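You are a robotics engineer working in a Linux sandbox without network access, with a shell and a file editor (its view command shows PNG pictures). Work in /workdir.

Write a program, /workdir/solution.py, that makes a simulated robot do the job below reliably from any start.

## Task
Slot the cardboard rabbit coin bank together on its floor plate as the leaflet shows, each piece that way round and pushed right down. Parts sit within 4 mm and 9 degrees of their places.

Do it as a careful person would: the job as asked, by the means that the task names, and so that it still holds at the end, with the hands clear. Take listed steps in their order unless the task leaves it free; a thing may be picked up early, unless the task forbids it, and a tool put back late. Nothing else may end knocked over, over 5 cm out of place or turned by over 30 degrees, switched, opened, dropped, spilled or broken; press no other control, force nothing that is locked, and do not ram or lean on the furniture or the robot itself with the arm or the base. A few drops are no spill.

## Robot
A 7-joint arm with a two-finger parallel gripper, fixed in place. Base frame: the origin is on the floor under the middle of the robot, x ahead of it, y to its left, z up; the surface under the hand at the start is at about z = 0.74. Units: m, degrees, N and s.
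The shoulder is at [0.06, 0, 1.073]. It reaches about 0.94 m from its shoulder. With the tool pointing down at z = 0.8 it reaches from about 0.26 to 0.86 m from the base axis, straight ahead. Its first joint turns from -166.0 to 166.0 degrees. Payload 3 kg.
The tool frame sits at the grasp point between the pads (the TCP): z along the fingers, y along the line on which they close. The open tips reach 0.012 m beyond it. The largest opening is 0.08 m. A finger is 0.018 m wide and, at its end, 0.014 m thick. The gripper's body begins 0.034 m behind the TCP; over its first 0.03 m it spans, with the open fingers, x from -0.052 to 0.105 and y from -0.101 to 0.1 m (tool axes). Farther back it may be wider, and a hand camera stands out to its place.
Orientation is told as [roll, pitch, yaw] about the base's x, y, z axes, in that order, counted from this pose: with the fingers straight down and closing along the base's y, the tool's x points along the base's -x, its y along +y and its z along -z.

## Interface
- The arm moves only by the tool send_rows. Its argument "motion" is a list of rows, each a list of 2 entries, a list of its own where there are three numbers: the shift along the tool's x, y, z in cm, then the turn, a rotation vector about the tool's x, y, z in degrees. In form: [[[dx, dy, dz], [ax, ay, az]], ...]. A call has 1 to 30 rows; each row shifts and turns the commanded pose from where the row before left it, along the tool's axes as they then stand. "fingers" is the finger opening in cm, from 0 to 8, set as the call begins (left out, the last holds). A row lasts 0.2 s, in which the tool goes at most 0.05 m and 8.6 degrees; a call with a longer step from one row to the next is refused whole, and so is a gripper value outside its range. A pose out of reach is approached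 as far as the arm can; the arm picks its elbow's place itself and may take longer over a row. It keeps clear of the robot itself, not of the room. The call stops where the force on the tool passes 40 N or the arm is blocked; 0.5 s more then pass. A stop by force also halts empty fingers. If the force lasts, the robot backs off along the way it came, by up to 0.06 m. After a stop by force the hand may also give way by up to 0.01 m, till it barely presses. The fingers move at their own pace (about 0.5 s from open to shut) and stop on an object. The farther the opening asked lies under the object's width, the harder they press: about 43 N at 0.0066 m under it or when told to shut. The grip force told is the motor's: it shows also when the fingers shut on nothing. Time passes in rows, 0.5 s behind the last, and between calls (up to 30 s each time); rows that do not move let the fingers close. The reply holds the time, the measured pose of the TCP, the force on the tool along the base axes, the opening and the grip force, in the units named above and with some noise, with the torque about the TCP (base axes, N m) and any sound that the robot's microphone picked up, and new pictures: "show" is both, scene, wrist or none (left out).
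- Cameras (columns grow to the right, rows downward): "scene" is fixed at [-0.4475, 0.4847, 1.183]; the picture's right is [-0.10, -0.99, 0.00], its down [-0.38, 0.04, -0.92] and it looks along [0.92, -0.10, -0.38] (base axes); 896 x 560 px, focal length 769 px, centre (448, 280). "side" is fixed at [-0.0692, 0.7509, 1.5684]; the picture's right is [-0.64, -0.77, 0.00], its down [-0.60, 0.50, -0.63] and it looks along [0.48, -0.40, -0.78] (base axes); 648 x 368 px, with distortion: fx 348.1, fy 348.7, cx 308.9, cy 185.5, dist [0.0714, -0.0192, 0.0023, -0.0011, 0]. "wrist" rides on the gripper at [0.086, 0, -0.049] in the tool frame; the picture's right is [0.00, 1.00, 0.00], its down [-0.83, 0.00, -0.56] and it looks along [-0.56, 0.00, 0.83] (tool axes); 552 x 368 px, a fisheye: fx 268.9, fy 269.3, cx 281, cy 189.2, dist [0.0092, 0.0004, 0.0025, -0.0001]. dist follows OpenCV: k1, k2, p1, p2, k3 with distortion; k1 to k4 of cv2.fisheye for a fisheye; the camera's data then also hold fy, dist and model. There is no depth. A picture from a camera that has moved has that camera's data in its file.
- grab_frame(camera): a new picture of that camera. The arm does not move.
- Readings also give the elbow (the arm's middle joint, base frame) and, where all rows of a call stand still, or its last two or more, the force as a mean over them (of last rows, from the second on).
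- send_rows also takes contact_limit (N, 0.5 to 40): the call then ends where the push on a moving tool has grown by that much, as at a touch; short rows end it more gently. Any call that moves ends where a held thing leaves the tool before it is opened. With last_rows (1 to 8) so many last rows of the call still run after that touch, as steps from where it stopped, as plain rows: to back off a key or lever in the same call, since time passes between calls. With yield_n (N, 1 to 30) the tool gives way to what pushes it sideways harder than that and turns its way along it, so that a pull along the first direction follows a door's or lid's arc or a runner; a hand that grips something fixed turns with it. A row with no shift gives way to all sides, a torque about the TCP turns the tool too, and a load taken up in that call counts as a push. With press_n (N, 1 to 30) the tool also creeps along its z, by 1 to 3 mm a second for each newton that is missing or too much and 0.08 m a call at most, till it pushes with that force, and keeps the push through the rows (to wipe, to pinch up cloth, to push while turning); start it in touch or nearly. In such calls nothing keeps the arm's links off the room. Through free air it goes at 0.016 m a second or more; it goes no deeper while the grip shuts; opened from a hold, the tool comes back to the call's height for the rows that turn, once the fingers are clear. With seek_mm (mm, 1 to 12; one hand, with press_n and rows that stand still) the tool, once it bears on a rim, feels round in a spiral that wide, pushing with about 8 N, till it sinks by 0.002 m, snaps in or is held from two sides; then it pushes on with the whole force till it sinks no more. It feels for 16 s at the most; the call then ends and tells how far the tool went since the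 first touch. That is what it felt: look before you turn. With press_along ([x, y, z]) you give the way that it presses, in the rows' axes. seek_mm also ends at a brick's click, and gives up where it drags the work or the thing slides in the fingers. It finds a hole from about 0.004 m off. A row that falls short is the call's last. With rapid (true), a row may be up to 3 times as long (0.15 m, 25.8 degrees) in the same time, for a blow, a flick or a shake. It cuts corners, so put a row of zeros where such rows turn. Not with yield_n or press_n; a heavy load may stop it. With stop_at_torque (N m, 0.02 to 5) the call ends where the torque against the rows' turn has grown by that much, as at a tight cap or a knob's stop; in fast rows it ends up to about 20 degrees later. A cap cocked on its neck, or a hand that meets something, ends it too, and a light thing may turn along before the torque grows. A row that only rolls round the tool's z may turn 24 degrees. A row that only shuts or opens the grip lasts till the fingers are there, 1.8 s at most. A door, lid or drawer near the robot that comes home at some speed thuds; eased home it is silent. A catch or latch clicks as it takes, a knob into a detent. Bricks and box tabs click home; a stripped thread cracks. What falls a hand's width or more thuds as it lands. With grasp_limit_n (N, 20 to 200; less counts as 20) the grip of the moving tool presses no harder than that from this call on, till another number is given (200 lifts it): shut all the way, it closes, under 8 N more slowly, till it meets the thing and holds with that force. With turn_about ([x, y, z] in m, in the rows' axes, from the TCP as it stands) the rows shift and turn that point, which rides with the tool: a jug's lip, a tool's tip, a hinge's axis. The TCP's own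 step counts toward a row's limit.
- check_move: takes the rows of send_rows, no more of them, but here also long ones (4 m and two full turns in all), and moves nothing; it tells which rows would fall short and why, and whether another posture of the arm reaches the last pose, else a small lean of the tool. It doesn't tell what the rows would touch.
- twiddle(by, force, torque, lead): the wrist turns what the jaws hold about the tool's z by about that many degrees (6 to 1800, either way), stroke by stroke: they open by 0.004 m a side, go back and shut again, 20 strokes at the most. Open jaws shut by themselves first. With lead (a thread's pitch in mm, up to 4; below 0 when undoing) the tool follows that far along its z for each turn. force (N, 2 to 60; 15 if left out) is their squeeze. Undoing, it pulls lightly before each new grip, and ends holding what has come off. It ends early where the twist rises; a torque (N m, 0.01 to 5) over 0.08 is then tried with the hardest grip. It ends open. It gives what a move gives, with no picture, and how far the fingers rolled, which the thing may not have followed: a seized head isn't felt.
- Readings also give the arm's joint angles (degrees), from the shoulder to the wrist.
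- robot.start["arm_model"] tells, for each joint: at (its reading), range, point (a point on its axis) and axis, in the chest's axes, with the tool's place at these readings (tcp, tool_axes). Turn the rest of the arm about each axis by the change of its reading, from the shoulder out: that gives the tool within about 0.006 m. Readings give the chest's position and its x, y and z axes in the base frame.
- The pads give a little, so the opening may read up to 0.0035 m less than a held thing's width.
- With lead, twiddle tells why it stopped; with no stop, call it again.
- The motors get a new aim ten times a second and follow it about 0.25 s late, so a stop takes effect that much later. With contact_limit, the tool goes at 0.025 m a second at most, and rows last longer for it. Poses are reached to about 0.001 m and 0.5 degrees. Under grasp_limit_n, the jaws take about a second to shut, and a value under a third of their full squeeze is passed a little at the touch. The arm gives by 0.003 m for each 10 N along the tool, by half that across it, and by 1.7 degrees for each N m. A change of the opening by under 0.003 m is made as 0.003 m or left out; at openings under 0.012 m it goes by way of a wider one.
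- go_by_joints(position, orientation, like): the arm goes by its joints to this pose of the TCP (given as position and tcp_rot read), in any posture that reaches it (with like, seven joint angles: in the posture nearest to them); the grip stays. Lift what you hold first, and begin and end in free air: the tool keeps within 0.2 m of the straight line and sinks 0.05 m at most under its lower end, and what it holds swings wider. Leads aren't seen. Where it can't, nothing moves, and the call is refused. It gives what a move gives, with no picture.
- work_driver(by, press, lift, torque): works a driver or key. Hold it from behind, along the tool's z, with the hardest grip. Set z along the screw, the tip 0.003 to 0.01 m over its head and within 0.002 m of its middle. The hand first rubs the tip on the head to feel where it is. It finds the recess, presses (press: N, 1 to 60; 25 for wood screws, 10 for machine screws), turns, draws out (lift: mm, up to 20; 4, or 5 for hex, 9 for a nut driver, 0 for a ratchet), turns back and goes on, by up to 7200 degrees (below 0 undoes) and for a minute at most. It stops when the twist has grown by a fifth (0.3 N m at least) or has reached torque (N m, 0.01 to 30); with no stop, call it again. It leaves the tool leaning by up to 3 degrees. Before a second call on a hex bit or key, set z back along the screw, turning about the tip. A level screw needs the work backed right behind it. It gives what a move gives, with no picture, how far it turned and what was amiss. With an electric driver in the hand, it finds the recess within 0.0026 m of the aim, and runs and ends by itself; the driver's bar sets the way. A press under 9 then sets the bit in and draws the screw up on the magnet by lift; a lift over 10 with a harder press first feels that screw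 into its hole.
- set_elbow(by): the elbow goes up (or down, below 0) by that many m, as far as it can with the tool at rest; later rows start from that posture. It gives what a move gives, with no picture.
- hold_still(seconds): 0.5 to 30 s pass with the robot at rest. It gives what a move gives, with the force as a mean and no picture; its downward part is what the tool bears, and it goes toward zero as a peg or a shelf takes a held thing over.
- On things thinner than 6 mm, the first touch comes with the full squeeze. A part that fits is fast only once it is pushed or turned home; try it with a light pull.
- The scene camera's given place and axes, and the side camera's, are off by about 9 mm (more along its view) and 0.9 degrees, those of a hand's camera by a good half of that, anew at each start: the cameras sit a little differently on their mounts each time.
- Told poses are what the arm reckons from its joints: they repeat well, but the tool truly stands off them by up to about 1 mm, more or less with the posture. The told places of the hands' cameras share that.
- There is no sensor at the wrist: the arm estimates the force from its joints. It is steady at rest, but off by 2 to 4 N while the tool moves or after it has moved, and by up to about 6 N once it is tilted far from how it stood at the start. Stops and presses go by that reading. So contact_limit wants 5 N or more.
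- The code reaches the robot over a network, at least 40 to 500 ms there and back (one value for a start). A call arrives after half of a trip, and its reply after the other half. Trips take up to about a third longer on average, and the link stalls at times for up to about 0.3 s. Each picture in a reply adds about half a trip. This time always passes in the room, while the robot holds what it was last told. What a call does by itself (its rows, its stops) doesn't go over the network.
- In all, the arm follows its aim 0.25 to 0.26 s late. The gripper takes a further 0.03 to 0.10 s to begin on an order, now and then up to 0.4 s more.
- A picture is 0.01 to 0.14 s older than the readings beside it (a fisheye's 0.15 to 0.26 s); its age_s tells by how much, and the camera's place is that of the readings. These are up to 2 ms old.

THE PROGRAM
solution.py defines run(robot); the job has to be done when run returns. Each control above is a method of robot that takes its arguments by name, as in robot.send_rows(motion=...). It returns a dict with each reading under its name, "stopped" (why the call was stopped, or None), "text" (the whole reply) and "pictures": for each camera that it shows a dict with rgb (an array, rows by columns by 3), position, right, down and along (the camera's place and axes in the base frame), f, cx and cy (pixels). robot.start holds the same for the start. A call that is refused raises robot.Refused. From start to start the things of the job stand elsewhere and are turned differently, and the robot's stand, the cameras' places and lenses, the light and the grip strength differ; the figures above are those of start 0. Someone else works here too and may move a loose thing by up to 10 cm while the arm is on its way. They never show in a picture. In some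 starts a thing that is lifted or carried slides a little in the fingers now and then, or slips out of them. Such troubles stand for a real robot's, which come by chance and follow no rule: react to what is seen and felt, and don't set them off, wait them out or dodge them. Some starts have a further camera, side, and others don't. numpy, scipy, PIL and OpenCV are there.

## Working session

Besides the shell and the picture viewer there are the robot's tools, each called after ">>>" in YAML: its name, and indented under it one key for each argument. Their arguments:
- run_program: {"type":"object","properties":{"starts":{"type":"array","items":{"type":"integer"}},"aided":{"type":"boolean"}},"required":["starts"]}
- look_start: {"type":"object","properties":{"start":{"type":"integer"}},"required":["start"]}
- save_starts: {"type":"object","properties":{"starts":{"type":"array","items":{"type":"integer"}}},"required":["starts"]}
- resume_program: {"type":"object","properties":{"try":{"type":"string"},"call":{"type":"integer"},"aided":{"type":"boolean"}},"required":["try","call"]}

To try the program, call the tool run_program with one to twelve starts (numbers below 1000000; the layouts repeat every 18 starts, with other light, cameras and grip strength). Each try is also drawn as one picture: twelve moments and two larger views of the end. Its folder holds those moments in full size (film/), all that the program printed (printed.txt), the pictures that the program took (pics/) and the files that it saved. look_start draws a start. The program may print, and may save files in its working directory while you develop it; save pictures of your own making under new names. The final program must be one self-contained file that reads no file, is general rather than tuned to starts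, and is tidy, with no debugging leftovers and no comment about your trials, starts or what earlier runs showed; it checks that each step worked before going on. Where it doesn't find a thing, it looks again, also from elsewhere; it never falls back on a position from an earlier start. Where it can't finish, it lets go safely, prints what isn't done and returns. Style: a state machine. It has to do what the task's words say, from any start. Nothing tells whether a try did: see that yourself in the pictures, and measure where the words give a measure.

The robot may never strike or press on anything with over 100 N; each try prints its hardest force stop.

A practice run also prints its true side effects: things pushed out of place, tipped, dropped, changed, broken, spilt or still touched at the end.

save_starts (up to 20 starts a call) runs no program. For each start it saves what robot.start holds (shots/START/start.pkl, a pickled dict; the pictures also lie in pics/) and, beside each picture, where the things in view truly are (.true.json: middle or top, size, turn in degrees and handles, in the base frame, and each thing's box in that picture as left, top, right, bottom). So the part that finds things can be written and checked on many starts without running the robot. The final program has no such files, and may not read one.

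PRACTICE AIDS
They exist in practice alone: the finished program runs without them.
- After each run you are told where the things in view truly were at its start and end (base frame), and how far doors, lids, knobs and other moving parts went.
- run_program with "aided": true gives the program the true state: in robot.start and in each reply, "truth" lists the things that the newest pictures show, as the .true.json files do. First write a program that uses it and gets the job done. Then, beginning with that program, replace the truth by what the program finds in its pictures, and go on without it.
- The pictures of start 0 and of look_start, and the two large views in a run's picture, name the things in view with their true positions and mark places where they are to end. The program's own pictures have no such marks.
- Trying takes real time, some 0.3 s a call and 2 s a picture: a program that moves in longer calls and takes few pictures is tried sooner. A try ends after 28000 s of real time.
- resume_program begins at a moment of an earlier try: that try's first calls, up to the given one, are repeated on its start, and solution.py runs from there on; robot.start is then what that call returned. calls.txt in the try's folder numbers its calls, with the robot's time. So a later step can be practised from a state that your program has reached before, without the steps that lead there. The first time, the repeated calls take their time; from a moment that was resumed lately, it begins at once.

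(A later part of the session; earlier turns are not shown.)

```bash
cd /workdir && cat src/g_job.py
```

```text
# ---------------------------------------------------------------- the job

FAST, SLOW, CREEP = 45, 8, 2
BOARD_HEIGHT = 747
EASY_REACH, MOST_DRAWN = 645, 43
PROBES = [(0, 0), (0, 0.7), (0, -0.7), (1.2, 0), (-1.2, 0), (0, 1.4), (0, -1.4), (0, 2.2), (0, -2.2)]
MOST_SETBACKS, MOST_GRASPS, MOST_MEASURES = 14, 20, 3


class Surprise(Exception):
    """Something did not go as planned; the job goes on by way of the state `recover`."""


def raised(pose, height):
    return shift(z=max(height - pose[2, 3], 0)) @ pose


def displaced(pose, six):
    """A pose shifted, and turned about its own origin, along the board's axes."""
    return shift(*pose[:3, 3]) @ twist(six) @ shift(*-pose[:3, 3]) @ pose


class Job:
    """The state machine. Each state is a method that returns the next one."""

    def __init__(self, robot):
        self.arm = Arm(robot)
        self.pieces, self.fixtures = leaflet(), list(STOPS)
        self.start_view = View(robot.start["pictures"]["wrist"], self.arm.pose, self.arm.opening)
        self.camera = inv(self.arm.pose) @ self.start_view.told
        self.mount = np.eye(4)
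        self.board = self.scene = self.piece = self.grip = self.hold = self.held = self.aside = None
        self.spots, self.hints, self.finds, self.taken = [], [], [], FLAT
        self.drawn = self.felt = 0.0
        self.blocked = False
        self.setbacks = self.grasps = self.measures = 0
        self.resume = self.locate

    def run(self):
        state = self.locate
        while state:
            self.enter(state)  #DBG
            try:
                state = state()
            except (Surprise, self.arm.robot.Refused) as surprise:
                print(f"{state.__name__}, {self.piece.name if self.piece else 'board'}: {str(surprise)[:60]}")
                self.setbacks += 1
                state = self.recover if self.setbacks <= MOST_SETBACKS else self.leave
        undone = [piece.name for piece in self.pieces if not piece.seated]
        print("Not done: " + ", ".join(undone) if undone else "The rabbit is put together.")

    # ------------------------------------------------------------ moving

    @property
    def here(self):
        return inv(self.board) @ self.arm.pose

    @property
    def aim(self):
        return inv(self.board) @ self.arm.aim

    @property
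    def holding(self):
        if self.hold is None:
            return False
        least, most = (-3.6, 1.5) if self.grip.span == CARD else (-7, 4)
        return least < self.arm.opening - self.grip.span < most

    def bodies(self, but=None):
        return self.fixtures + [(piece.kind, piece.pose) for piece in self.pieces
                                if piece.pose is not None and piece is not but]

    def room(self, *tools):
        return min(self.arm.posture(self.board @ tool)[1] for tool in tools)

    def reachable(self, tools):
        return max(tools, key=lambda tool: min(self.room(tool), 8))

    def feel(self, *legs, **options):
        """A move that may end early; tells why it did."""
        return self.arm.move(*[(self.board @ pose, step) for pose, step in legs], **options)

    def go(self, *legs, **options):
        why = self.feel(*legs, **options)
        if why:
            raise Surprise(why)

    def clear_height(self, start, goal):
        """How high the tool has to be to pass over all that stands near its way."""
        way = np.linspace(start[:2, 3], goal[:2, 3], 12)
        top = 115 if any(piece.pose is None for piece in self.pieces) else 40
        for slab, pose in self.bodies(self.piece if self.hold is not None else None):
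            rim = apply(pose, slab.rim)
            if norm(rim[::8, None, :2] - way, axis=2).min() < 140:
                top = max(top, rim[:, 2].max())
        hanging = max(tool[2, 3] - lowest(tool, self.arm.opening) for tool in (start, goal))
        if self.hold is not None:
            hanging = max(hanging, *(tool[2, 3] - apply(tool @ self.hold, self.piece.kind.rim)[:, 2].min() + 12
                                     for tool in (start, goal)))
        return top + hanging + 22

    def way_to(self, goal):
        height = self.clear_height(self.aim, goal)
        return [(raised(self.aim, height), FAST), (raised(goal, height), FAST), (goal, 30)]

    def mind_elbow(self):
        if abs(self.arm.reading["joint angles"][2]) > 40:
            self.feel((raised(self.aim, self.clear_height(self.aim, self.aim) + 50), FAST))
            self.arm.unwind()

    # ------------------------------------------------------------ looking

    def picture(self, *legs, **options):
        self.go(*legs, show="wrist", **options)
        view = View(self.arm.reading["pictures"]["wrist"], self.arm.pose, self.arm.opening, self.start_view.cast)
        view.pose = inv(self.board) @ view.told @ self.mount
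        return view

    def scene_picture(self, *legs):
        self.go(*legs, show="scene")
        view = View(self.arm.reading["pictures"]["scene"], self.arm.pose, self.arm.opening, 1, self.scene and self.scene.told)
        view.pose = inv(self.board) @ view.told
        return view

    def look(self, *legs, **options):
        """Moves, takes a picture and sets the board's place by it; a change has to show twice."""
        view = self.picture(*legs, **options)
        for _ in range(3):
            expected = view.pose
            if fit_grid(view):
                self.board = view.told @ self.mount @ inv(view.pose)
                if gap(expected, view.pose)[0] < 3:
                    return view
            view = self.picture()
        raise Surprise("the board is not where it was")

    def look_from(self, eyes, **options):
        return [self.look(*self.way_to(eye), **options) for eye in eyes]

    def eye(self, place, heading, target=None):
        """The tool's pose with the camera at a place; with a target, leaned most of the way toward it."""
        pose = upright(heading)
        if target is not None:
            axis = np.cross((pose @ self.camera)[:3, 2], unit(np.subtract(target, place)))
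            pose = turn(*np.degrees(axis) * 0.8) @ pose
        pose = shift(*place - (pose @ self.camera @ self.mount)[:3, 3]) @ pose
        return raised(pose, self.clear_height(pose, pose))

    def eyes_round(self, centre, out, up):
        """Tool poses in a ring round a point, as far as the arm and the leaflet allow."""
        eyes = [self.eye(centre + apply(turn(z=heading), (out, 0, up)), heading, centre)
                for heading in range(-210, 121, 30)]
        return [eye for eye in eyes if (eye @ self.camera)[1, 3] < BOARD_Y[1] + 25 and self.room(eye) > 8]

    def eyes_on(self, piece, count):
        """The tool poses that show most of a piece."""
        centre = middle(piece.kind, piece.pose)

        def shown(eye):
            view = copy(self.start_view)
            view.pose = eye @ self.camera
            tangents = silhouette(view, piece.kind, piece.pose, self.bodies(piece))[2]
            return norm(tangents, axis=1).sum() * abs(unit(view.pose[:3, 3] - centre) @ piece.pose[:3, 1])

        return sorted(self.eyes_round(centre, 150, 130), key=shown, reverse=True)[:count]

    def overview(self, tool):
        view = self.picture(*self.way_to(tool))
        return view if find_board(view) else None

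    def find_again(self):
        for x, y, z in ((0, -150, 230), (0, -150, 330), (150, -200, 330), (-150, -200, 330)):
            tool = shift(x, y, z) @ upright(-90)
            view = self.overview(raised(tool, self.clear_height(tool, tool)))
            if view:
                self.board = view.told @ self.mount @ inv(view.pose)
                return
        raise Surprise("the board is not in sight")

    # ------------------------------------------------------------ the board and the kit

    def first_views(self):
        if not self.setbacks:
            self.start_view.pose = inv(self.board) @ self.start_view.told
            yield self.start_view
        for bearing in self.arm.bearing(self.arm.pose) + np.array([0, -25, -50, 15, -75]):
            yield self.picture((turn(z=bearing) @ shift(450, 0, 330) @ upright(180), FAST))

    def locate(self):
        """Finds the board, in the first picture or else from places over the table."""
        self.board = shift(z=BOARD_HEIGHT)
        view = next(filter(find_board, self.first_views()), None)
        if view is None:
            raise Surprise("the board is not in sight")
        self.board = view.told @ inv(view.pose)
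        return self.calibrate

    def calibrate(self):
        """Finds how the camera sits on the hand. Views between which only the wrist rolls count most."""
        spot = shift(0, -100, 175 + 15 * self.setbacks)
        stands = [(spot @ upright(heading), 1) for heading in (-180, -90, 0)]
        for leans in ((-22, -17, -12), (28, 22, 16)):
            tools = [spot @ shift(y=2.5 * lean) @ turn(x=lean) @ upright(-90) for lean in leans]
            stands.append((self.reachable(tools), 0.4))
        views = [(self.overview(tool), weight) for tool, weight in stands]
        if not all(view for view, _ in views):
            raise Surprise("the board is not in sight")

        def misfit(x):
            return np.concatenate([
                untwist(inv(self.board @ twist(x[6:]) @ view.pose) @ view.told @ twist(x[:6]))
                * (1, 1, 1, 5, 5, 5) * weight for view, weight in views])

        x = solve(misfit, np.zeros(12), 100)
        if abs(misfit(x)).max() > 2:
            raise Surprise("the views disagree")
        self.mount, self.board = twist(x[:6]), self.board @ twist(x[6:])
        return self.draw_nearer

    def slide_board(self, edge, by):
        """Slides the board along its y, with the corners of both fingertips behind an edge."""
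        way = np.sign(by)
        touch = edge @ upright(-90) @ shift(9 * way, 0, -12)
        behind = shift(y=-7 * way) @ touch
        self.look(*self.way_to(shift(z=30) @ behind), fingers=8)
        before = self.board
        self.go((behind, 4), contact_limit=10)
        self.feel((shift(y=by + 2.5 * way) @ touch, CREEP), contact_limit=22)
        off = shift(y=-7 * way) @ self.aim
        self.go((off, SLOW), (shift(z=30) @ off, SLOW))
        self.find_again()
        self.drawn += (inv(self.board) @ before)[1, 3]

    def draw_nearer(self):
        """Draws the board closer, by the plate's far stops, if its last row is at the arm's full stretch."""
        self.resume = self.draw_nearer
        for _ in range(3):
            too_far = -apply(inv(self.board), self.arm.points[1])[1] - EASY_REACH
            by = min(too_far, MOST_DRAWN - self.drawn)
            if by > 5:
                self.slide_board(shift(0, PLATE_HALF[1] + 8, 2.5), -by)
        return self.survey

    def survey(self):
        """Finds the pieces from four places over each half of the board, and from others if need be."""
        self.resume = self.survey
        views = []
        for x in (240, 170):
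            for side, heading in ((1, 180), (-1, 0)):
                stands = [[((side * (x - 120), y, 250), heading) for y in (70, 40, 10, -20, -50)],
                          [((side * x, y, 300), -90, (side * x, y + 10, 0)) for y in (-60, -100, -140)],
                          [((side * x, y, 230), -90, (side * x, 40, 50)) for y in (-130, -160, -190)],
                          [((side * x, y, 200), -90, (side * x, -110, 20)) for y in (-290, -260, -230)]]
                eyes = [self.reachable([self.eye(*stand) for stand in options]) for options in stands[::side]]
                views += self.look_from([eye for eye in eyes if self.room(eye) > 3], fingers=8)
            self.fixtures += find_kit(views, [piece for piece in self.missing if piece.kind is not BACK], self.bodies())
            for piece in self.missing:
                if piece.kind is BACK:
                    self.find_back(piece, views)
            if not self.missing:
                break
        for first, second in zip(self.pieces, self.pieces[1:]):
            if first.kind is second.kind and self.distance(first) > self.distance(second):
                first.pose, second.pose = second.pose, first.pose
        self.scene = self.scene_picture(*self.way_to(shift(0, -150, 330) @ upright(-90)))
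        register(self.scene, self.bodies())
        self.scene.told = self.board @ self.scene.pose
        return self.choose

    def distance(self, piece):
        return np.inf if piece.pose is None else norm((self.board @ piece.pose)[:2, 3] - self.arm.points[1, :2])

    @property
    def missing(self):
        return [piece for piece in self.pieces if piece.pose is None]

    def find_back(self, piece, views):
        poses = find_loose(views, BACK, self.bodies(), (BOARD_X[0], BOARD_Y[0], 0), (BOARD_X[1], BOARD_Y[1], 40))
        if poses:
            piece.pose = nearest_twin(BACK, poses[0], FLAT)
            self.fixtures += holder(BACK, piece.pose)

    # ------------------------------------------------------------ one piece

    def choose(self):
        self.piece = next((piece for piece in self.pieces if not piece.seated), None)
        self.setbacks = self.grasps = 0
        if self.piece is None:
            return self.push_back
        self.resume = self.miss
        self.mind_elbow()
        return self.miss if self.piece.pose is None else self.inspect

    def inspect(self):
        """Takes a close look at the piece in its holder."""
        piece = self.piece
        views = self.look_from(self.eyes_on(piece, 1), fingers=wide(piece.kind.grips[0]) / 10)
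        pose, share = fit_outline(views, piece.kind, piece.pose, LYING if piece.kind is BACK else STANDING,
                                  self.bodies(piece))
        self.note("inspect", piece.pose, pose, share)  #DBG
        if share < 0.25:
            raise Surprise("not where it was")
        piece.pose = pose
        return self.plan

    def fits(self, world, margin, pose, grip):
        """Whether the open hand can come to a grip on the piece at a pose, and rise from there."""
        tool, opening = pose @ grip.pose, wide(grip)
        way = [shift(z=up) @ tool @ shift(z=-back) for back, up in ((0, 0), (40, 0), (0, 25), (15, 0), (40, 40))]
        return (tilt(tool) < MOST_TILT and lowest(tool, opening) > 0.3
                and all(clearance(stop, opening, world) > margin for stop in way) and self.room(*way[:2]) > 1)

    def ease(self, pose, grip):
        return min(8, self.room(shift(z=60) @ pose @ grip.pose, pose @ grip.pose, self.piece.seat @ grip.pose))

    def plan(self):
        """Picks a grip that leads to the seat, or else one with which the piece can be stood aside."""
        piece, kind = self.piece, self.piece.kind
        self.grasps += 1
        if self.grasps > MOST_GRASPS:
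            return self.push_back
        world = cloud(self.bodies(piece))
        usual = [option for option in takes(kind, piece.pose, kind.grips) if self.fits(world, -1, *option)]
        if usual:
            piece.pose, self.grip = max(usual, key=lambda option: self.ease(*option))
< truncated lines 328-370 >
..., contact_limit=6)
                self.note("floor", shift(*tool[:3, 3]), shift(*self.here[:3, 3]), tilt(tool))  #DBG
            if not self.feel(fingers=0, grasp_limit_n=200 if grip.span == CARD else 20):
                break
            self.go(fingers=wide(grip) / 10)
        self.grip = Grip(grip.pose, grip.span)
        off = untwist(inv(self.here) @ tool)
        self.hold = twist(off * (1, 0, 1, 0, 1, 0)) @ inv(grip.pose)
        if not self.holding:
            raise Surprise("not in the fingers")
        self.held, self.measures = self.picture(), 0
        return self.carry if self.aside is None else self.stand_aside

    def place(self):
        """The piece's seat as the pieces that it slots into really stand."""
        piece, planned, real = self.piece, [], []
        for other in self.pieces:
            if other.name in piece.into:
                foot = apply(other.seat, apply(inv(other.seat), piece.seat[:3, 3]) * (1, 0, 1))
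                joint = [foot, foot + (0, 0, piece.kind.entry)]
                planned += list(apply(inv(piece.seat), joint))
                real += list(apply(other.pose @ inv(other.seat), joint))
        six = solve(lambda six: (apply(piece.seat @ twist(six), planned) - real).ravel(), np.zeros(6), 20, rounds=2)
        return piece.seat @ twist(six)

    def carry_to(self, pose):
        """Lifts the piece out of where it is, takes it to a pose and looks at it there."""
        lifted = shift(z=25) @ self.aim
        goal = pose @ inv(self.hold)
        clear = self.clear_height(self.aim, goal)
        view = self.look((lifted, SLOW), (raised(lifted, clear), FAST), (raised(goal, clear), FAST), (goal, 25))
        if not self.holding:
            raise Surprise("it left the fingers")
        view.pose = self.camera @ self.mount
        return view

    def carry(self):
        """Takes the piece over its seat and checks that it has not moved in the fingers."""
        kind = self.piece.kind
        view = self.carry_to(displaced(self.place(), kind.way[0]))
        if self.measures >= MOST_MEASURES:
            return self.insert
        if self.grip.span != CARD:
            return self.reseat(*find_pinched(view, kind, self.hold), 3) or self.insert
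        alike = likeness(self.held, view, kind, self.hold)
        self.note("alike", self.hold, self.hold, alike)  #DBG
        return self.measure if alike < (0.25 if self.measures else 0.7) else self.insert

    def reseat(self, hold, share, least):
        """Takes on a measured hold if the piece has moved by more than the least, and then gives the next state."""
        piece = self.piece
        self.measured(hold, share)  #DBG
        if share < 0.35:
            raise Surprise("not seen in the fingers")
        if apart(piece.kind, hold, self.hold) < least:
            return None
        self.hold, self.grip = hold, Grip(inv(hold), self.grip.span)
        self.measures += self.grip.span != CARD
        reaches = self.fits(cloud(self.bodies(piece)), -3, shift(z=piece.kind.drop) @ piece.seat, self.grip)
        return self.carry if reaches else self.recover

    def showing(self):
        """Two tool poses, half a turn apart, in which the fixed camera sees the held piece against the bare board."""
        view, options = self.scene, []
        view.pose = inv(self.board) @ view.told
        cover = view.cover(self.bodies(self.piece))
        ball = np.array(list(product(range(-45, 46, 15), range(-45, 46, 15), range(-75, 1, 15))))
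        for x, y in product(range(-350, 351, 50), range(-200, 0, 45)):
            spot = shift(x, y) @ upright(0)
            for height in self.clear_height(spot, spot) + np.array([10, 50]):
                away, points = (x, y, height) - view.pose[:3, 3], ball + (x, y, height)
                pixels = view.project(points)
                flaw = sample(cover, pixels).mean() + 0.5 * (~view.against_board(points)).mean() + norm(away) / 2000
                bearing = np.degrees(np.arctan2(away[1], away[0]))
                options += [(flaw, [shift(x, y, height) @ upright(bearing + askew + half) for half in (0, 180)])
                            for askew in (70, 110) if view.shows(pixels).all()]
        options.sort(key=lambda option: option[0])
        return next((tools for _, tools in options if self.room(*tools) > 8), [])

    def measure(self):
        """Shows the piece to the fixed camera from both sides, to find how it now sits in the fingers."""
        piece, views, covers = self.piece, [], []
        self.measures += 1
        for tool in self.showing():
            view = self.scene_picture(*([(tool, FAST)] if views else self.way_to(tool)))
            covers.append(view.cover(self.bodies(piece)))
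            view.pose, view.board_warmth = inv(self.arm.pose) @ view.told, self.scene.board_warmth
            views.append(view)
        if not views:
            raise Surprise("no place to show it")
        self.held, blocked, self.blocked = self.picture(), self.blocked, False
        return self.reseat(*find_hold(views, covers, piece.kind, self.hold), 0 if blocked else 3) or self.carry

    def insert(self):
        """Feels the piece down, a little aside where it is blocked."""
        kind, place = self.piece.kind, self.place()
        if kind.way[1:]:
            self.go(*[(displaced(place, six) @ inv(self.hold), 4) for six in kind.way[1:]], contact_limit=14)
        tool = place @ inv(self.hold)
        up = place[:3, abs(place[2, :3]).argmax()]
        up = up * np.sign(up[2])
        along = unit(np.cross(tool[:3, 1], up))
        for x, y in PROBES:
            aside = x * along + y * np.cross(up, along)
            if x or y:
                self.go((shift(*up * 3) @ self.aim, SLOW), (shift(*aside + up * (self.felt + 3)) @ tool, SLOW))
            self.feel((shift(*aside + up * (kind.drop or -2.5)) @ tool, CREEP), contact_limit=8)
            self.felt = (self.here - tool)[:3, 3] @ up
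            self.note("lower", shift(*aside) @ tool, self.here, self.felt)  #DBG
            if not self.holding:
                raise Surprise("it left the fingers")
            if self.felt < kind.slotted:
                return self.release
        if kind is BACK and self.felt < 20:
            return self.release
        if self.measures >= MOST_MEASURES or self.grip.span != CARD:
            raise Surprise("blocked")
        self.blocked = True
        self.go((shift(*up * kind.entry) @ self.aim, SLOW))
        return self.measure

    def let_go(self, pose, away, opening):
        """Opens the fingers and draws them off the piece, which is left at a pose."""
        self.go(fingers=opening / 10)
        self.piece.pose, self.hold = pose, None
        self.go((away, SLOW))

    def release(self):
        piece = self.piece
        place = piece.seat if piece.into[0] in ("muzzle", "face") else self.place()
        self.go((shift(z=max(piece.kind.drop, self.felt)) @ place @ inv(self.hold), SLOW))
        if self.grip.span == CARD:
            self.let_go(place, shift(z=45) @ self.aim, CARD + 4.5)
        else:
            self.let_go(place, self.aim @ shift(z=-45), 80 if self.grip.span > 55 else wide(self.grip))
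        return self.press if piece.kind.drop else self.verify

    def press(self):
        """Pushes down, with shut fingertips, a piece that the hand could not take all the way."""
        piece = self.piece
        top = piece.kind.rim[abs(piece.kind.rim[:, 0]) < 2, 2].max()
        touch = shift(*apply(piece.pose, (0, 0, top))) @ turn(y=-15) @ upright(0) @ shift(z=-12)
        self.look(*self.way_to(touch @ shift(z=-15)), fingers=0)
        self.feel((shift(z=-5) @ touch, CREEP), contact_limit=8)
        self.note("press", touch, self.here, 0)  #DBG
        self.go((touch @ shift(z=-25), SLOW))
        return self.verify

    def at_home(self, pose):
        off = untwist(pose @ inv(self.piece.seat))
        way = middle(self.piece.kind, pose) - middle(self.piece.kind, self.piece.seat)
        return way[2] < 2 and norm(way) < 4 and norm(off[3:]) < 8

    def verify(self):
        """Looks whether the piece is right down, and how the pieces that will bear others stand."""
        piece = self.piece
        views = self.look_from(self.eyes_on(piece, 2))
        guesses = [nearest_twin(piece.kind, piece.pose, piece.seat)] + [shift(z=up) @ self.place() for up in (0, 4, 8)]
        fits = [fit_outline(views, piece.kind, guess, SEATED, self.bodies(piece)) for guess in guesses]
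        for pose, share in fits:  #DBG
            self.note("verify", piece.seat, pose, share)  #DBG
        pose, share = max(fits, key=lambda fit: fit[1] + 0.1 * self.at_home(fit[0]))
        if share < 0.3 or not self.at_home(pose):
            raise Surprise("not seen in its place")
        piece.seated, piece.pose = True, self.place()
        for other in self.pieces:
            if other.seated and other.kind in (PAW, MUZZLE, FACE):
                pose, share = fit_outline(views, other.kind, other.pose, SEATED, self.bodies(other))
                self.note("bearer " + other.name, other.seat, pose, share)  #DBG
                if share > 0.5:
                    other.pose = pose
        return self.choose

    # ------------------------------------------------------------ setbacks

    def recover(self):
        """Gets the hand clear and finds the board anew."""
        piece = self.piece
        if self.hold is not None and not self.holding:
            piece.pose, self.hold = self.here @ self.hold, None
        self.arm.aim = self.arm.pose
        if self.hold is None and self.arm.opening < 15:
            self.go(fingers=1.5)
        self.feel((shift(z=25 + (piece.kind.entry if self.holding else 10)) @ self.aim, SLOW))
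        self.mind_elbow()
        if self.resume == self.locate:
            return self.locate
        self.find_again()
        if not self.holding:
            return self.resume
        world = cloud(self.bodies(piece))
        places = (self.free_place(self.grip, stance, world) for stance in regrips(piece).stances_for(self.grip))
        self.aside = next((place for place in places if place is not None), None)
        return self.carry if self.aside is None else self.stand_aside

    def stand_aside(self):
        """Leaves the piece on the board, where it can be seen and gripped anew."""
        self.carry_to(shift(z=35) @ self.aside)
        self.feel((shift(z=-2) @ self.aside @ inv(self.hold), CREEP), contact_limit=6)
        self.note("down", self.aside @ inv(self.hold), self.here, 0)  #DBG
        self.let_go(self.aside, self.aim @ shift(z=-45), wide(self.grip))
        return self.miss

    def drag(self):
        """Draws a piece that no grip can take toward the open board, under the shut fingertips."""
        piece = self.piece
        world = cloud(self.bodies(piece))
        options = product(ways_out(piece.kind, piece.pose, world)[:15],
                          islice((touch for touch in touches(piece.kind, piece.pose, world[::2]) if self.room(touch) > 3), 20))
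        way, touch = next((option for option in options if self.passes(world, *option)), (None, None))
        if touch is None:
            raise Surprise("no finger gets at it")
        self.note("drag", np.eye(4), shift(*way), tilt(touch))  #DBG
        self.look(*self.way_to(touch @ shift(z=-40)), fingers=0)
        self.feel((touch @ shift(z=-10), 5), (shift(z=-12) @ touch, CREEP), contact_limit=6)
        self.note("touch", touch, self.here, 0)  #DBG
        pressed = shift(z=-1.5) @ self.here
        self.feel((pressed, CREEP), (shift(*way) @ pressed, 4), contact_limit=14)
        piece.pose = shift(*(self.here - pressed)[:3, 3]) @ piece.pose
        self.go((self.aim @ shift(z=-40), SLOW))
        return self.miss

    def passes(self, world, way, touch):
        """Whether the shut hand can come to a touch, go a way from there and draw back at its end."""
        tools = [shift(*part * way) @ touch @ shift(z=-back)
                 for part, back in ((0.3, 0), (1, 0), (0.6, 0), (0, 20), (0, 40), (1, 40))]
        return all(clearance(tool, 0, world) > 0.5 for tool in tools) and self.room(*tools[1::3]) > 1

    def miss(self):
        """Lists where to look for the piece: round the place where it was last, then all over the board."""
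        piece = self.piece
        last = FLAT if piece.pose is None else piece.pose
        spot = middle(piece.kind, last)[:2]
        others = np.array(list(product(range(-320, 321, 160), (-130, 20))))
        self.spots = [spot, *others[np.argsort(norm(others - spot, axis=1))]]
        self.hints = [last, self.taken] + [shift(z=height) @ self.place() for height in np.arange(0, piece.kind.entry + 8, 5)]
        return self.search

    def search(self):
        """Looks for the piece from all round the next spot."""
        piece = self.piece
        if not self.spots:
            return self.push_back
        x, y = self.spots.pop(0)
        self.mind_elbow()
        eyes = self.eyes_round(np.array([x, y, 20]), 130, 200)
        if len(eyes) < 2:
            return self.search
        views = self.look_from(eyes[::max(round(len(eyes) / 5), 1)], fingers=8)
        box = (x - 140, y - 140, 0), (x + 140, y + 140, 210)
        self.finds = find_loose(views, piece.kind, self.bodies(piece), *box, self.hints, least=0.3)
        self.found(None)  #DBG
        return self.examine

    def examine(self):
        """Takes a close look at the likeliest find."""
        piece, kind = self.piece, self.piece.kind
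        if not self.finds:
            return self.search
        piece.pose = nearest_twin(kind, self.finds.pop(0), self.hints[0])
        views = self.look_from(self.eyes_on(piece, 3))
        spread = FREE if levelled(kind, piece.pose) is None else LYING
        pose, share = fit_outline(views, kind, piece.pose, spread, self.bodies(piece))
        self.note("examine", piece.pose, pose, share)  #DBG
        home = self.at_home(nearest_twin(kind, pose, piece.seat))
        if share < (0.35 if home else 0.45):
            piece.pose = self.hints[0]
            return self.examine
        piece.pose = pose
        return self.verify if home else self.plan

    # ------------------------------------------------------------ the end

    def push_back(self):
        """Puts the board back where it was."""
        self.resume = self.push_back
        for _ in range(4):
            if self.drawn > 2.5:
                self.slide_board(shift(0, BOARD_Y[0], -3) @ turn(x=5), self.drawn)
        return self.leave

    def leave(self):
        """Puts down what the hand still holds and takes the hand clear."""
        if self.holding:
            low = shift(0, -140, 14) @ shift(*-self.aim[:3, 3]) @ self.aim
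            self.feel(*self.way_to(raised(low, 130)))
            self.feel((low, 5), contact_limit=8)
            self.feel(fingers=wide(self.grip) / 10)
        self.feel((raised(self.aim, 330), FAST))
        return None
```

```bash
cd /workdir && sed -n 318,378p src/g_job.py
```

```text
    def plan(self):
        """Picks a grip that leads to the seat, or else one with which the piece can be stood aside."""
        piece, kind = self.piece, self.piece.kind
        self.grasps += 1
        if self.grasps > MOST_GRASPS:
            return self.push_back
        world = cloud(self.bodies(piece))
        usual = [option for option in takes(kind, piece.pose, kind.grips) if self.fits(world, -1, *option)]
        if usual:
            piece.pose, self.grip = max(usual, key=lambda option: self.ease(*option))
            self.aside = None
            return self.grasp
        ways, poses = regrips(piece), twins(kind, piece.pose)

        @cache
        def take(twin, index):
            options = takes(kind, poses[twin], [ways.grips[index]])
            return next((option for option in options if self.fits(world, 1, *option)), None)

        for twin, stance, index in islice((way for way in ways.ways_from(poses) if take(*way[::2])), 60):
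            grip = ways.grips[index]
            self.aside = self.free_place(grip, stance, world) if stance else None
            if self.aside is not None or not stance and self.fits(world, 1, piece.seat, grip):
                piece.pose, self.grip = take(twin, index)
                ways.distrust(grip, stance)
                return self.grasp
        return self.drag

    def free_place(self, grip, stance, world):
        """Where on the board a grip can leave the piece in a stance for the next one to take it, or None."""
        kind, ways = self.piece.kind, regrips(self.piece)
        pose, onward = ways.stances[stance], ways.grips_for(stance)
        short = shift(z=max(1.5 - lowest(pose @ grip.pose, wide(grip)), 0))
        tall = KDTree(world[world[:, 2] > PROP_HEIGHT + 1])
        radius = norm(apply(pose, kind.rim)[:, :2], axis=1).max()
        spots, margin = (props(self.fixtures), 1) if propped(pose) else (bare_spots(radius, world), 4)
        for place in (spot @ pose for spot in spots):
            if (tall.query(apply(place, kind.rim))[0].min() > 6 and self.fits(world, margin, short @ place, grip)
                    and any(self.fits(world, margin, *option) for option in takes(kind, place, onward))):
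                return short @ place
        return None

    def grasp(self):
        piece, grip = self.piece, self.grip
        self.mind_elbow()
        tool, self.taken = piece.pose @ grip.pose, piece.pose
        between = apply(inv(grip.pose), piece.kind.rim)
        above = tool @ shift(z=min(between[abs(between[:, 0]) < 20, 2].min() - 20, -20))
        self.look(*self.way_to(above), fingers=wide(grip) / 10)
        for _ in range(3):
            self.go((tool, 5), contact_limit=10)
            if tilt(tool) > 15 and abs(piece.pose[2, 1]) > 0.98:
                self.feel((shift(z=-4) @ tool, CREEP), contact_limit=6)
                self.note("floor", shift(*tool[:3, 3]), shift(*self.here[:3, 3]), tilt(tool))  #DBG
            if not self.feel(fingers=0, grasp_limit_n=200 if grip.span == CARD else 20):
                break
            self.go(fingers=wide(grip) / 10)
        self.grip = Grip(grip.pose, grip.span)
        off = untwist(inv(self.here) @ tool)
        self.hold = twist(off * (1, 0, 1, 0, 1, 0)) @ inv(grip.pose)
        if not self.holding:
```

```bash
cd /workdir && cat src/a_head.py src/b_parts.py
```

```text
"""Slots the cardboard rabbit coin bank together on its floor plate.

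Lengths are in mm and angles in degrees. Poses are 4x4 matrices. The board
frame has its origin on the gridded board under the middle of the floor plate,
x along the board (the rabbit looks toward -x), y away from the robot, z up.
A piece's own frame has its outline in the x-z plane.
"""
from collections import namedtuple
from contextlib import suppress
from copy import copy
from dataclasses import dataclass
from functools import cache
from itertools import islice, product, takewhile

import cv2
import numpy as np
from numpy.lib.stride_tricks import sliding_window_view
from scipy import ndimage
from scipy.spatial import ConvexHull, KDTree
from scipy.spatial.transform import Rotation

inv = np.linalg.inv
norm = np.linalg.norm


# ---------------------------------------------------------------- poses

def shift(x=0.0, y=0.0, z=0.0):
    pose = np.eye(4)
    pose[:3, 3] = x, y, z
    return pose


def turn(x=0.0, y=0.0, z=0.0):
    pose = np.eye(4)
    pose[:3, :3] = Rotation.from_rotvec([x, y, z], degrees=True).as_matrix()
    return pose


def twist(six):
    """The pose of a shift and a rotation vector."""
    return shift(*six[:3]) @ turn(*six[3:6])


def untwist(pose):
    return np.r_[pose[:3, 3], Rotation.from_matrix(pose[:3, :3]).as_rotvec(degrees=True)]


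def apply(pose, points):
    return np.asarray(points, float) @ pose[:3, :3].T + pose[:3, 3]


def gap(a, b):
    """How far two poses lie apart: a length and an angle."""
    six = untwist(inv(a) @ b)
    return norm(six[:3]), norm(six[3:])


def unit(vectors):
    return vectors / np.maximum(norm(vectors, axis=-1, keepdims=True), 1e-9)


def solve(misfit, start, spread, scale=np.inf, rounds=5):
    """Robust least squares. Each unknown is drawn toward 0 as far as its `spread` is small."""
    x = np.array(start, float)
    for _ in range(rounds):
        off = misfit(x)
        slope = np.stack([(misfit(x + step) - off) / 1e-3 for step in 1e-3 * np.eye(len(x))], 1)
        weighted = slope.T / (1 + (off / scale) ** 2)
        pull = 1 / np.square(spread, dtype=float) * np.ones(len(x))
        x -= np.linalg.solve(weighted @ slope + np.diag(pull), weighted @ off + pull * x)
    return x


# ---------------------------------------------------------------- the kit

CARD = 4.0
PLATE_HALF = (88, 65)
PLATE_TOP = 8.0
HOLDER_FLOOR = 2.0
RASTER, RASTER_REACH = 0.5, 130
FLAT = turn(x=-90)


Grip = namedtuple("Grip", "pose span slack", defaults=[11.5])


def by_faces(x, z, lean=0, heading=0):
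    """A grip across the card. The heading tells on which side the hand's camera is."""
    return Grip(shift(x, 0, z) @ turn(y=lean) @ turn(z=heading) @ turn(x=180), CARD)


class Slab:
    """A flat body with an outline."""

    def __init__(self, corners, thickness=CARD):
        self.corners, self.half = np.array(corners, float), thickness / 2
        self.raster = np.zeros((int(2 * RASTER_REACH / RASTER),) * 2, np.uint8)
        cv2.fillPoly(self.raster, [np.int32(16 * (self.corners + RASTER_REACH) / RASTER)], 1, shift=4)
        points, tangents = [], []
        for a, b in zip(self.corners, np.roll(self.corners, -1, 0)):
            count = round(norm(b - a) / 2)
            points += [a + (b - a) * (k + 0.5) / count for k in range(count)]
            tangents += [unit(b - a)] * count
        self.rim = np.insert(points, 1, 0, axis=1)
        self.along = np.insert(tangents, 1, 0, axis=1)
        self.outward = np.cross((0, 1, 0), self.along)
        steps = np.arange(-RASTER_REACH, RASTER_REACH, 6.0)
        grid = np.array(list(product(steps, [0], steps)))
        self.inside = grid[self.covers(grid)]
        self.ring = (self.rim + 4 * self.outward)[::2]
        self.ring = self.ring[~self.covers(self.ring)]
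        self.centre = np.insert(np.argwhere(self.raster).mean(0)[::-1] * RASTER - RASTER_REACH, 1, 0)
        self.skin = np.vstack([points + (0, side * self.half, 0) for points in (self.rim, self.inside) for side in (-1, 1)])

    def covers(self, points):
        """Whether points of the slab's plane lie within its outline."""
        cells = np.clip(np.rint((points[..., ::2] + RASTER_REACH) / RASTER), 0, len(self.raster) - 1).astype(int)
        return self.raster[cells[..., 1], cells[..., 0]] > 0


def block(length, width, height, place):
    """A box that stands on a place, as a slab and its pose."""
    corners = np.array([(-1, -1), (1, -1), (1, 1), (-1, 1)]) * (length / 2, width / 2)
    return Slab(corners, height), place @ shift(z=height / 2) @ FLAT


def cloud(bodies):
    """Points on the skins of bodies, each given as (slab, pose)."""
    return np.vstack([apply(pose, slab.skin) for slab, pose in bodies])


def overlap(slab, pose, bodies):
    """The share of a slab that lies inside other bodies. The holders have slots for upright ones."""
    inside = np.zeros(len(slab.inside), bool)
    for other, where in bodies:
        if isinstance(other, Kind) or abs(pose[2, 1]) > 0.1:
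            points = apply(inv(where) @ pose, slab.inside)
            inside |= other.covers(points) & (abs(points[:, 1]) < other.half + 1)
    return inside.mean()


class Kind(Slab):
    """A shape of the kit, which comes in a holder so high. `entry` is the height over its seat
    from which it may touch others on its way down. `way` leads to there, as shifts and turns
    from the seat along the board's axes. Lower than `slotted` over the seat it is surely in its slot.
    `drop` is how far short of the seat the hand has to stop. `slant` is how far from parallel two
    of its edges may be for a leaning hand to pinch them."""

    def __init__(self, outline, mirrored=False, holder=16, grips=(), entry=0.0, way=None, slotted=7.5, drop=0.0, slant=12):
        corners = np.array([pair.split(",") for pair in outline.split()], float)
        super().__init__(np.vstack([corners, corners[::-1] * (-1, 1)]) if mirrored else corners)
        self.mirrored, self.holder, self.grips = mirrored, holder, grips
        self.entry, self.slotted, self.drop, self.slant = entry, slotted, drop, slant
        self.way = way or [(0, 0, entry + 30, 0, 0, 0)]


PLATE = Kind("64,-65 73,-63.2 81,-58 86.2,-50 88,-41 88,41 86.2,50 81,58 73,63.2 64,65", True)
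FLANK = Kind(
    """-47,0 -20,0 -20,-5 -17.5,-7.5 17.5,-7.5 20,-5 20,0 45,0 48.3,0.5 51,2 56.5,7.5 60.5,14 63,21 64,29
    62.9,37 60.3,44 56.3,50.3 52.6,54 52,55.5 52,59 51,62.5 48.8,65 45.5,66 42,66 40.2,63 40.2,33 35.8,33
    35.8,63 34,66 10,66 10,70.5 8,73 -8,73 -10,70.5 -10,66 -34,66 -35.8,63 -35.8,33 -40.2,33 -40.2,63
    -42,66 -45,66 -48.5,65 -51,62.5 -52,59 -52,5 -51.3,2.5 -49.5,0.7""",
    grips=[by_faces(0, 48), by_faces(6, 47, 20), by_faces(20, 54, 40)], entry=7.5, slotted=5.5)
CHEST = Kind(
    """23,0 24.8,3 24.8,33 29.2,33 29.2,3 31,0 59,0 62,1.5 63,4 63,24 62,26.5 59,28 56,28 54.2,25 54.2,14
    49.8,14 49.8,25 48,28 46,28 46,60 44.5,63 41,64 39.2,61 39.2,51 34.8,51 34.8,61 33,64 31,64 31,68 27,72
    14,72 14,106 12.5,109 10,110 4,110 2.2,107 2.2,95""",
    True, grips=[by_faces(0, 85)], entry=66, slotted=14)
RUMP = Kind(
    """23,0 24.8,3 24.8,33 29.2,33 29.2,3 31,0 39,0 42,1.5 43,4 43,52 42,63 39.3,71.5 35.3,79 29.5,85.7
    22.5,90.7 14.5,94 4,96 2.2,93 2.2,85.3""",
    True, grips=[by_faces(0, 81), by_faces(0, 81, -20), by_faces(-8, 80, -40)], entry=66, slotted=14, slant=33)
BACK = Kind(
    "10.2,-24.8 10.2,-29 34,-29 35.5,-27.5 35.5,27.5 34,29 10.2,29 10.2,24.8",
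    True, holder=10, grips=[Grip(inv(FLAT) @ shift(-22, 0, z) @ turn(y=180), 58) for z in (10, 10.8)],
    way=[(0, 0, 58, 0, 20, 0), (0, 0, 22, 0, 20, 0), (0, -1.5, 20, 0, 0, 0), (0, -1.5, 16, -7, 0, 0),
         (0, -1.5, 6, -7, 0, 0), (0, 0.8, 6, -7, 0, 0), (0, 0.8, 3, 0, 0, 0)], slotted=2.2)
TAIL = Kind(
    """-2.2,0 2.2,0 2.2,-19.8 4,-23 7.1,-22.9 8.4,-23.6 9.2,-26.1 11.1,-28.5 13.9,-29.7 16.1,-29.7 18.7,-28.5
    21.1,-30.3 24.9,-31.5 27.7,-30.8 29.7,-28.8 30.6,-26.1 33.9,-26.3 36.9,-25.1 38.9,-22.5 39.4,-19.8
    38.7,-16.8 41.1,-15.1 42.7,-11.3 41.4,-7.1 38.7,-4.9 39.4,-2.3 38.9,0.9 36.9,3.5 33.9,4.7 30.6,4.4
    29.6,7.2 27.4,9.2 24.9,9.7 22.1,9.1 19.4,7.5 15.2,7.5 14.6,9.2 13.6,11.2 11.7,12 -8.1,12 -10.1,11.2
    -11,9.2 -11,-11.5 -10.1,-13.6 -8.1,-14.5 -4,-14.5 -2.2,-11.5""",
    grips=[by_faces(25.5, 7.5, 30, 180)], entry=34)
FOOT = Kind(
    """-2.2,0 2.2,0 2.2,-11 4,-14 10.2,-14 12.5,-6.7 13.9,-0.2 13.7,3.8 12.2,7.3 9.5,10.5 6.2,12.5 2,13.8
    -2,13.8 -7,12.3 -13.5,10 -41,0.1 -44,-1.9 -45.8,-4.7 -45.7,-7.7 -43.8,-10.5 -40.5,-12.5 -36,-13.6
    -31,-14 -4,-14 -2.2,-11""",
    holder=10, grips=[by_faces(-18.5, 13, -25)], entry=28)
PAW = Kind(
    """-2.2,0 2.2,0 2.2,-19 4,-22 7,-21.9 9.3,-20.9 10.6,-19.2 11,-17.2 11,10.3 10.3,12.8 8.8,14.3 6.5,15
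    -20,15.6 -21.8,12.6 -21.8,2.8 -26.2,2.8 -26.2,12.6 -28,15.7 -30.5,15.8 -34.5,14.8 -37.7,12.6 -40,9
    -41,4.8 -40.8,0.8 -39.5,-2.7 -37,-5.7 -9.5,-21.3 -7,-21.9 -4,-22 -2.2,-19""",
    holder=10, grips=[by_faces(-29, 4), by_faces(-30, 10)], entry=35)
CARROT = Kind(
    """-39.2,0 -34.8,0 -34.8,-2.7 -33,-5.7 21.1,-10.5 24.6,-10 27.1,-8.5 28.9,-6.5 32.9,-6.5 34.8,-3.5 34.8,0
    39.2,0 39.2,-4 41,-7 43.6,-8.2 48.1,-9.6 53.6,-10.5 56.3,-10.2 57.7,-8.8 57.3,-7 55.1,-5 52.6,-3.5
    52.3,-2.5 53.1,-1.6 57.1,-0.2 58.7,1.8 57.1,3.9 53.1,5.3 52.3,6.3 52.8,7.3 55.4,8.8 57.5,11 57.9,12.7
    56.6,14 53.6,14.5 48.1,13.5 41.1,11.2 35.1,9.2 31.6,9.1 30.1,10 28.6,13.3 26.6,15.5 24.4,16.8 21.1,17.2
    4.6,14.8 -57.9,5.8 -60.4,4.3 -61.4,1.5 -60.4,-1.3 -57.9,-2.8 -46.9,-3.9 -46,-4.5 -45.9,-5.6 -41,-5.7
    -39.2,-2.7""",
    holder=10, grips=[by_faces(22, 19, 22, 180), by_faces(22, 19, 22)], entry=20, slotted=11, drop=6.5)
MUZZLE = Kind(
    """-2.2,0 2.2,0 2.2,-21.6 4,-24.6 12,-24.6 12,-20.1 13.4,-19.8 14.2,-19.1 18.7,-3.9 20.7,3.1 21.9,11.6
    21.5,16.6 20.5,22.1 18.7,25.6 15.9,29.3 12.4,32.1 9.2,34.1 4.9,36.4 -0.1,37.8 -5.1,38.1 -10,37.1
    -11.8,34.1 -11.8,16.8 -16.2,16.8 -16.2,32.4 -17.9,35.1 -24.1,33.3 -34.1,29.3 -35.9,28.4 -37.8,25.8
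    -37.8,9.9 -42.2,9.9 -42.2,22.6 -43.8,25.4 -48.1,24 -52.6,21.8 -55.9,18.8 -58.3,15.1 -59.5,11.1 -59.8,7.1
    -59.3,3.6 -57.9,-0.1 -55.6,-3.4 -52.1,-6.1 -48.1,-8 -31.1,-13.9 -19.6,-18.8 -15.1,-19.1 -13.8,-19.4
    -12.9,-21.4 -12.9,-35.9 -12.4,-37.6 -11.3,-38.7 -9.6,-39 -4,-39 -2.2,-35.9""",
    holder=20, grips=[by_faces(-15, 15)], entry=54)
FACE = Kind(
    """2.2,0 2.2,-26.4 4,-29.4 8.2,-29.3 16.2,-28.3 23.2,-26.4 30.2,-23.9 35.2,-20.7 38.2,-16.7 39.6,-13.2
    39.9,-10.7 39.2,-7.2 37.7,-4.7 34.2,-1.7 32.2,-0.2 31.7,1.3 31.7,6.3 31.2,11.3 30.2,14.8 28.2,18.8
    25.9,22.8 25.9,32.3 25.2,34.8 23.7,36.7 21.7,37.6 20,37.8 18.2,34.8 18.2,25.7 13.8,25.7 13.8,34.8 12,37.8""",
    True, grips=[by_faces(-17, 17), by_faces(17, 17)], entry=50)
WHISKERS = Kind(
    "2.2,0 2.2,-18.2 4,-21.2 30.8,-21.2 23,-13.3 36,-8.4 23.2,-3.4 29.1,3.4 11,3.4 8.1,11.3",
    True, holder=10, grips=[Grip(shift(z=7) @ turn(z=-90) @ turn(x=180), 58)], entry=38)
EAR = Kind(
    """-2.2,0 2.2,0 2.2,-19 4,-22 7.1,-22 9,-21.4 10,-19.4 10,4.4 13.8,11.2 17.2,20.6 19.4,30.6 20.2,40.6
    19.9,49.4 18.8,56.2 17.2,61.2 14.9,65.6 12.1,68.1 9.1,69 5.9,68.1 2.5,65.6 -0.9,61.2 -3.8,55.6 -6.9,48.1
    -9.4,38.8 -10.5,29.4 -10.6,21.9 -10,10.6 -10,-19.1 -9.1,-21.2 -7.1,-22 -4,-22 -2.2,-19""",
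    grips=[by_faces(7, 56)], entry=34)


STOPS = [block(18, 146, 7, shift(x=x)) for x in (-48, 48)] + [block(192, 18, 7, shift(y=y)) for y in (-36, 36)]


def middle(kind, pose):
    rim = apply(pose, kind.rim)
    return (rim.min(0) + rim.max(0)) / 2


def holder(kind, pose):
    """The holder in which a piece stands along the board, or the two rails on which the back lies, as bodies."""
    place = shift(*middle(kind, pose)[:2])
    if kind is BACK:
        return [block(8, 40, kind.holder, place @ shift(x)) for x in (-22, 22)]
    return [block(np.ptp(apply(pose, kind.rim)[:, 0]) + 11, 16, kind.holder, place)]


def twins(kind, pose):
    """The poses that a symmetric piece's outline cannot tell apart."""
    flips = [np.eye(4), turn(z=180), turn(x=180), turn(y=180)]
    return [pose @ flip for flip in flips[:4 if kind is BACK else 2 if kind.mirrored else 1]]


def nearest_twin(kind, pose, reference):
    return min(twins(kind, pose), key=lambda twin: gap(twin, reference)[1])


@dataclass(eq=False)
class Piece:
    """`seat` is where it belongs, `pose` where it was last seen; it slots into the pieces named in `into`."""
    name: str
    kind: Kind
    seat: np.ndarray
    into: tuple = ()
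    pose: np.ndarray = None
    seated: bool = False


def leaflet():
    """The floor plate and the pieces in the order of the leaflet's steps."""
    def at(x, y, z, yaw=0):
        return shift(x, y, PLATE_TOP + z) @ turn(z=yaw)

    flanks = ("far flank", "near flank")
    return [
        Piece("floor plate", PLATE, at(0, 0, -CARD / 2) @ FLAT, pose=at(0, 0, -CARD / 2) @ FLAT, seated=True),
        Piece("far flank", FLANK, at(0, 27, 0), ("floor plate",)),
        Piece("near flank", FLANK, at(0, -27, 0), ("floor plate",)),
        Piece("chest", CHEST, at(-38, 0, 0, -90), flanks),
        Piece("rump", RUMP, at(38, 0, 0, -90), flanks),
        Piece("back", BACK, at(0, 0, 68, 180) @ FLAT, flanks),
        Piece("tail", TAIL, at(38, 0, 85.3), ("rump",)),
        Piece("far foot", FOOT, at(-38, 52, 14), ("chest",)),
        Piece("near foot", FOOT, at(-38, -52, 14), ("chest",)),
        Piece("far paw", PAW, at(-38, 37, 51), ("chest",)),
        Piece("near paw", PAW, at(-38, -37, 51), ("chest",)),
        Piece("carrot", CARROT, at(-62, 0, 53.8, 90), ("far paw", "near paw")),
        Piece("muzzle", MUZZLE, at(-38, 0, 95), ("chest",)),
        Piece("face", FACE, at(-52, 0, 111.8, -90), ("muzzle",)),
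        Piece("whiskers", WHISKERS, at(-78, 0, 104.9, -90), ("muzzle",)),
        Piece("far ear", EAR, at(-52, 16, 137.5), ("face",)),
        Piece("near ear", EAR, at(-52, -16, 137.5), ("face",)),
    ]
```

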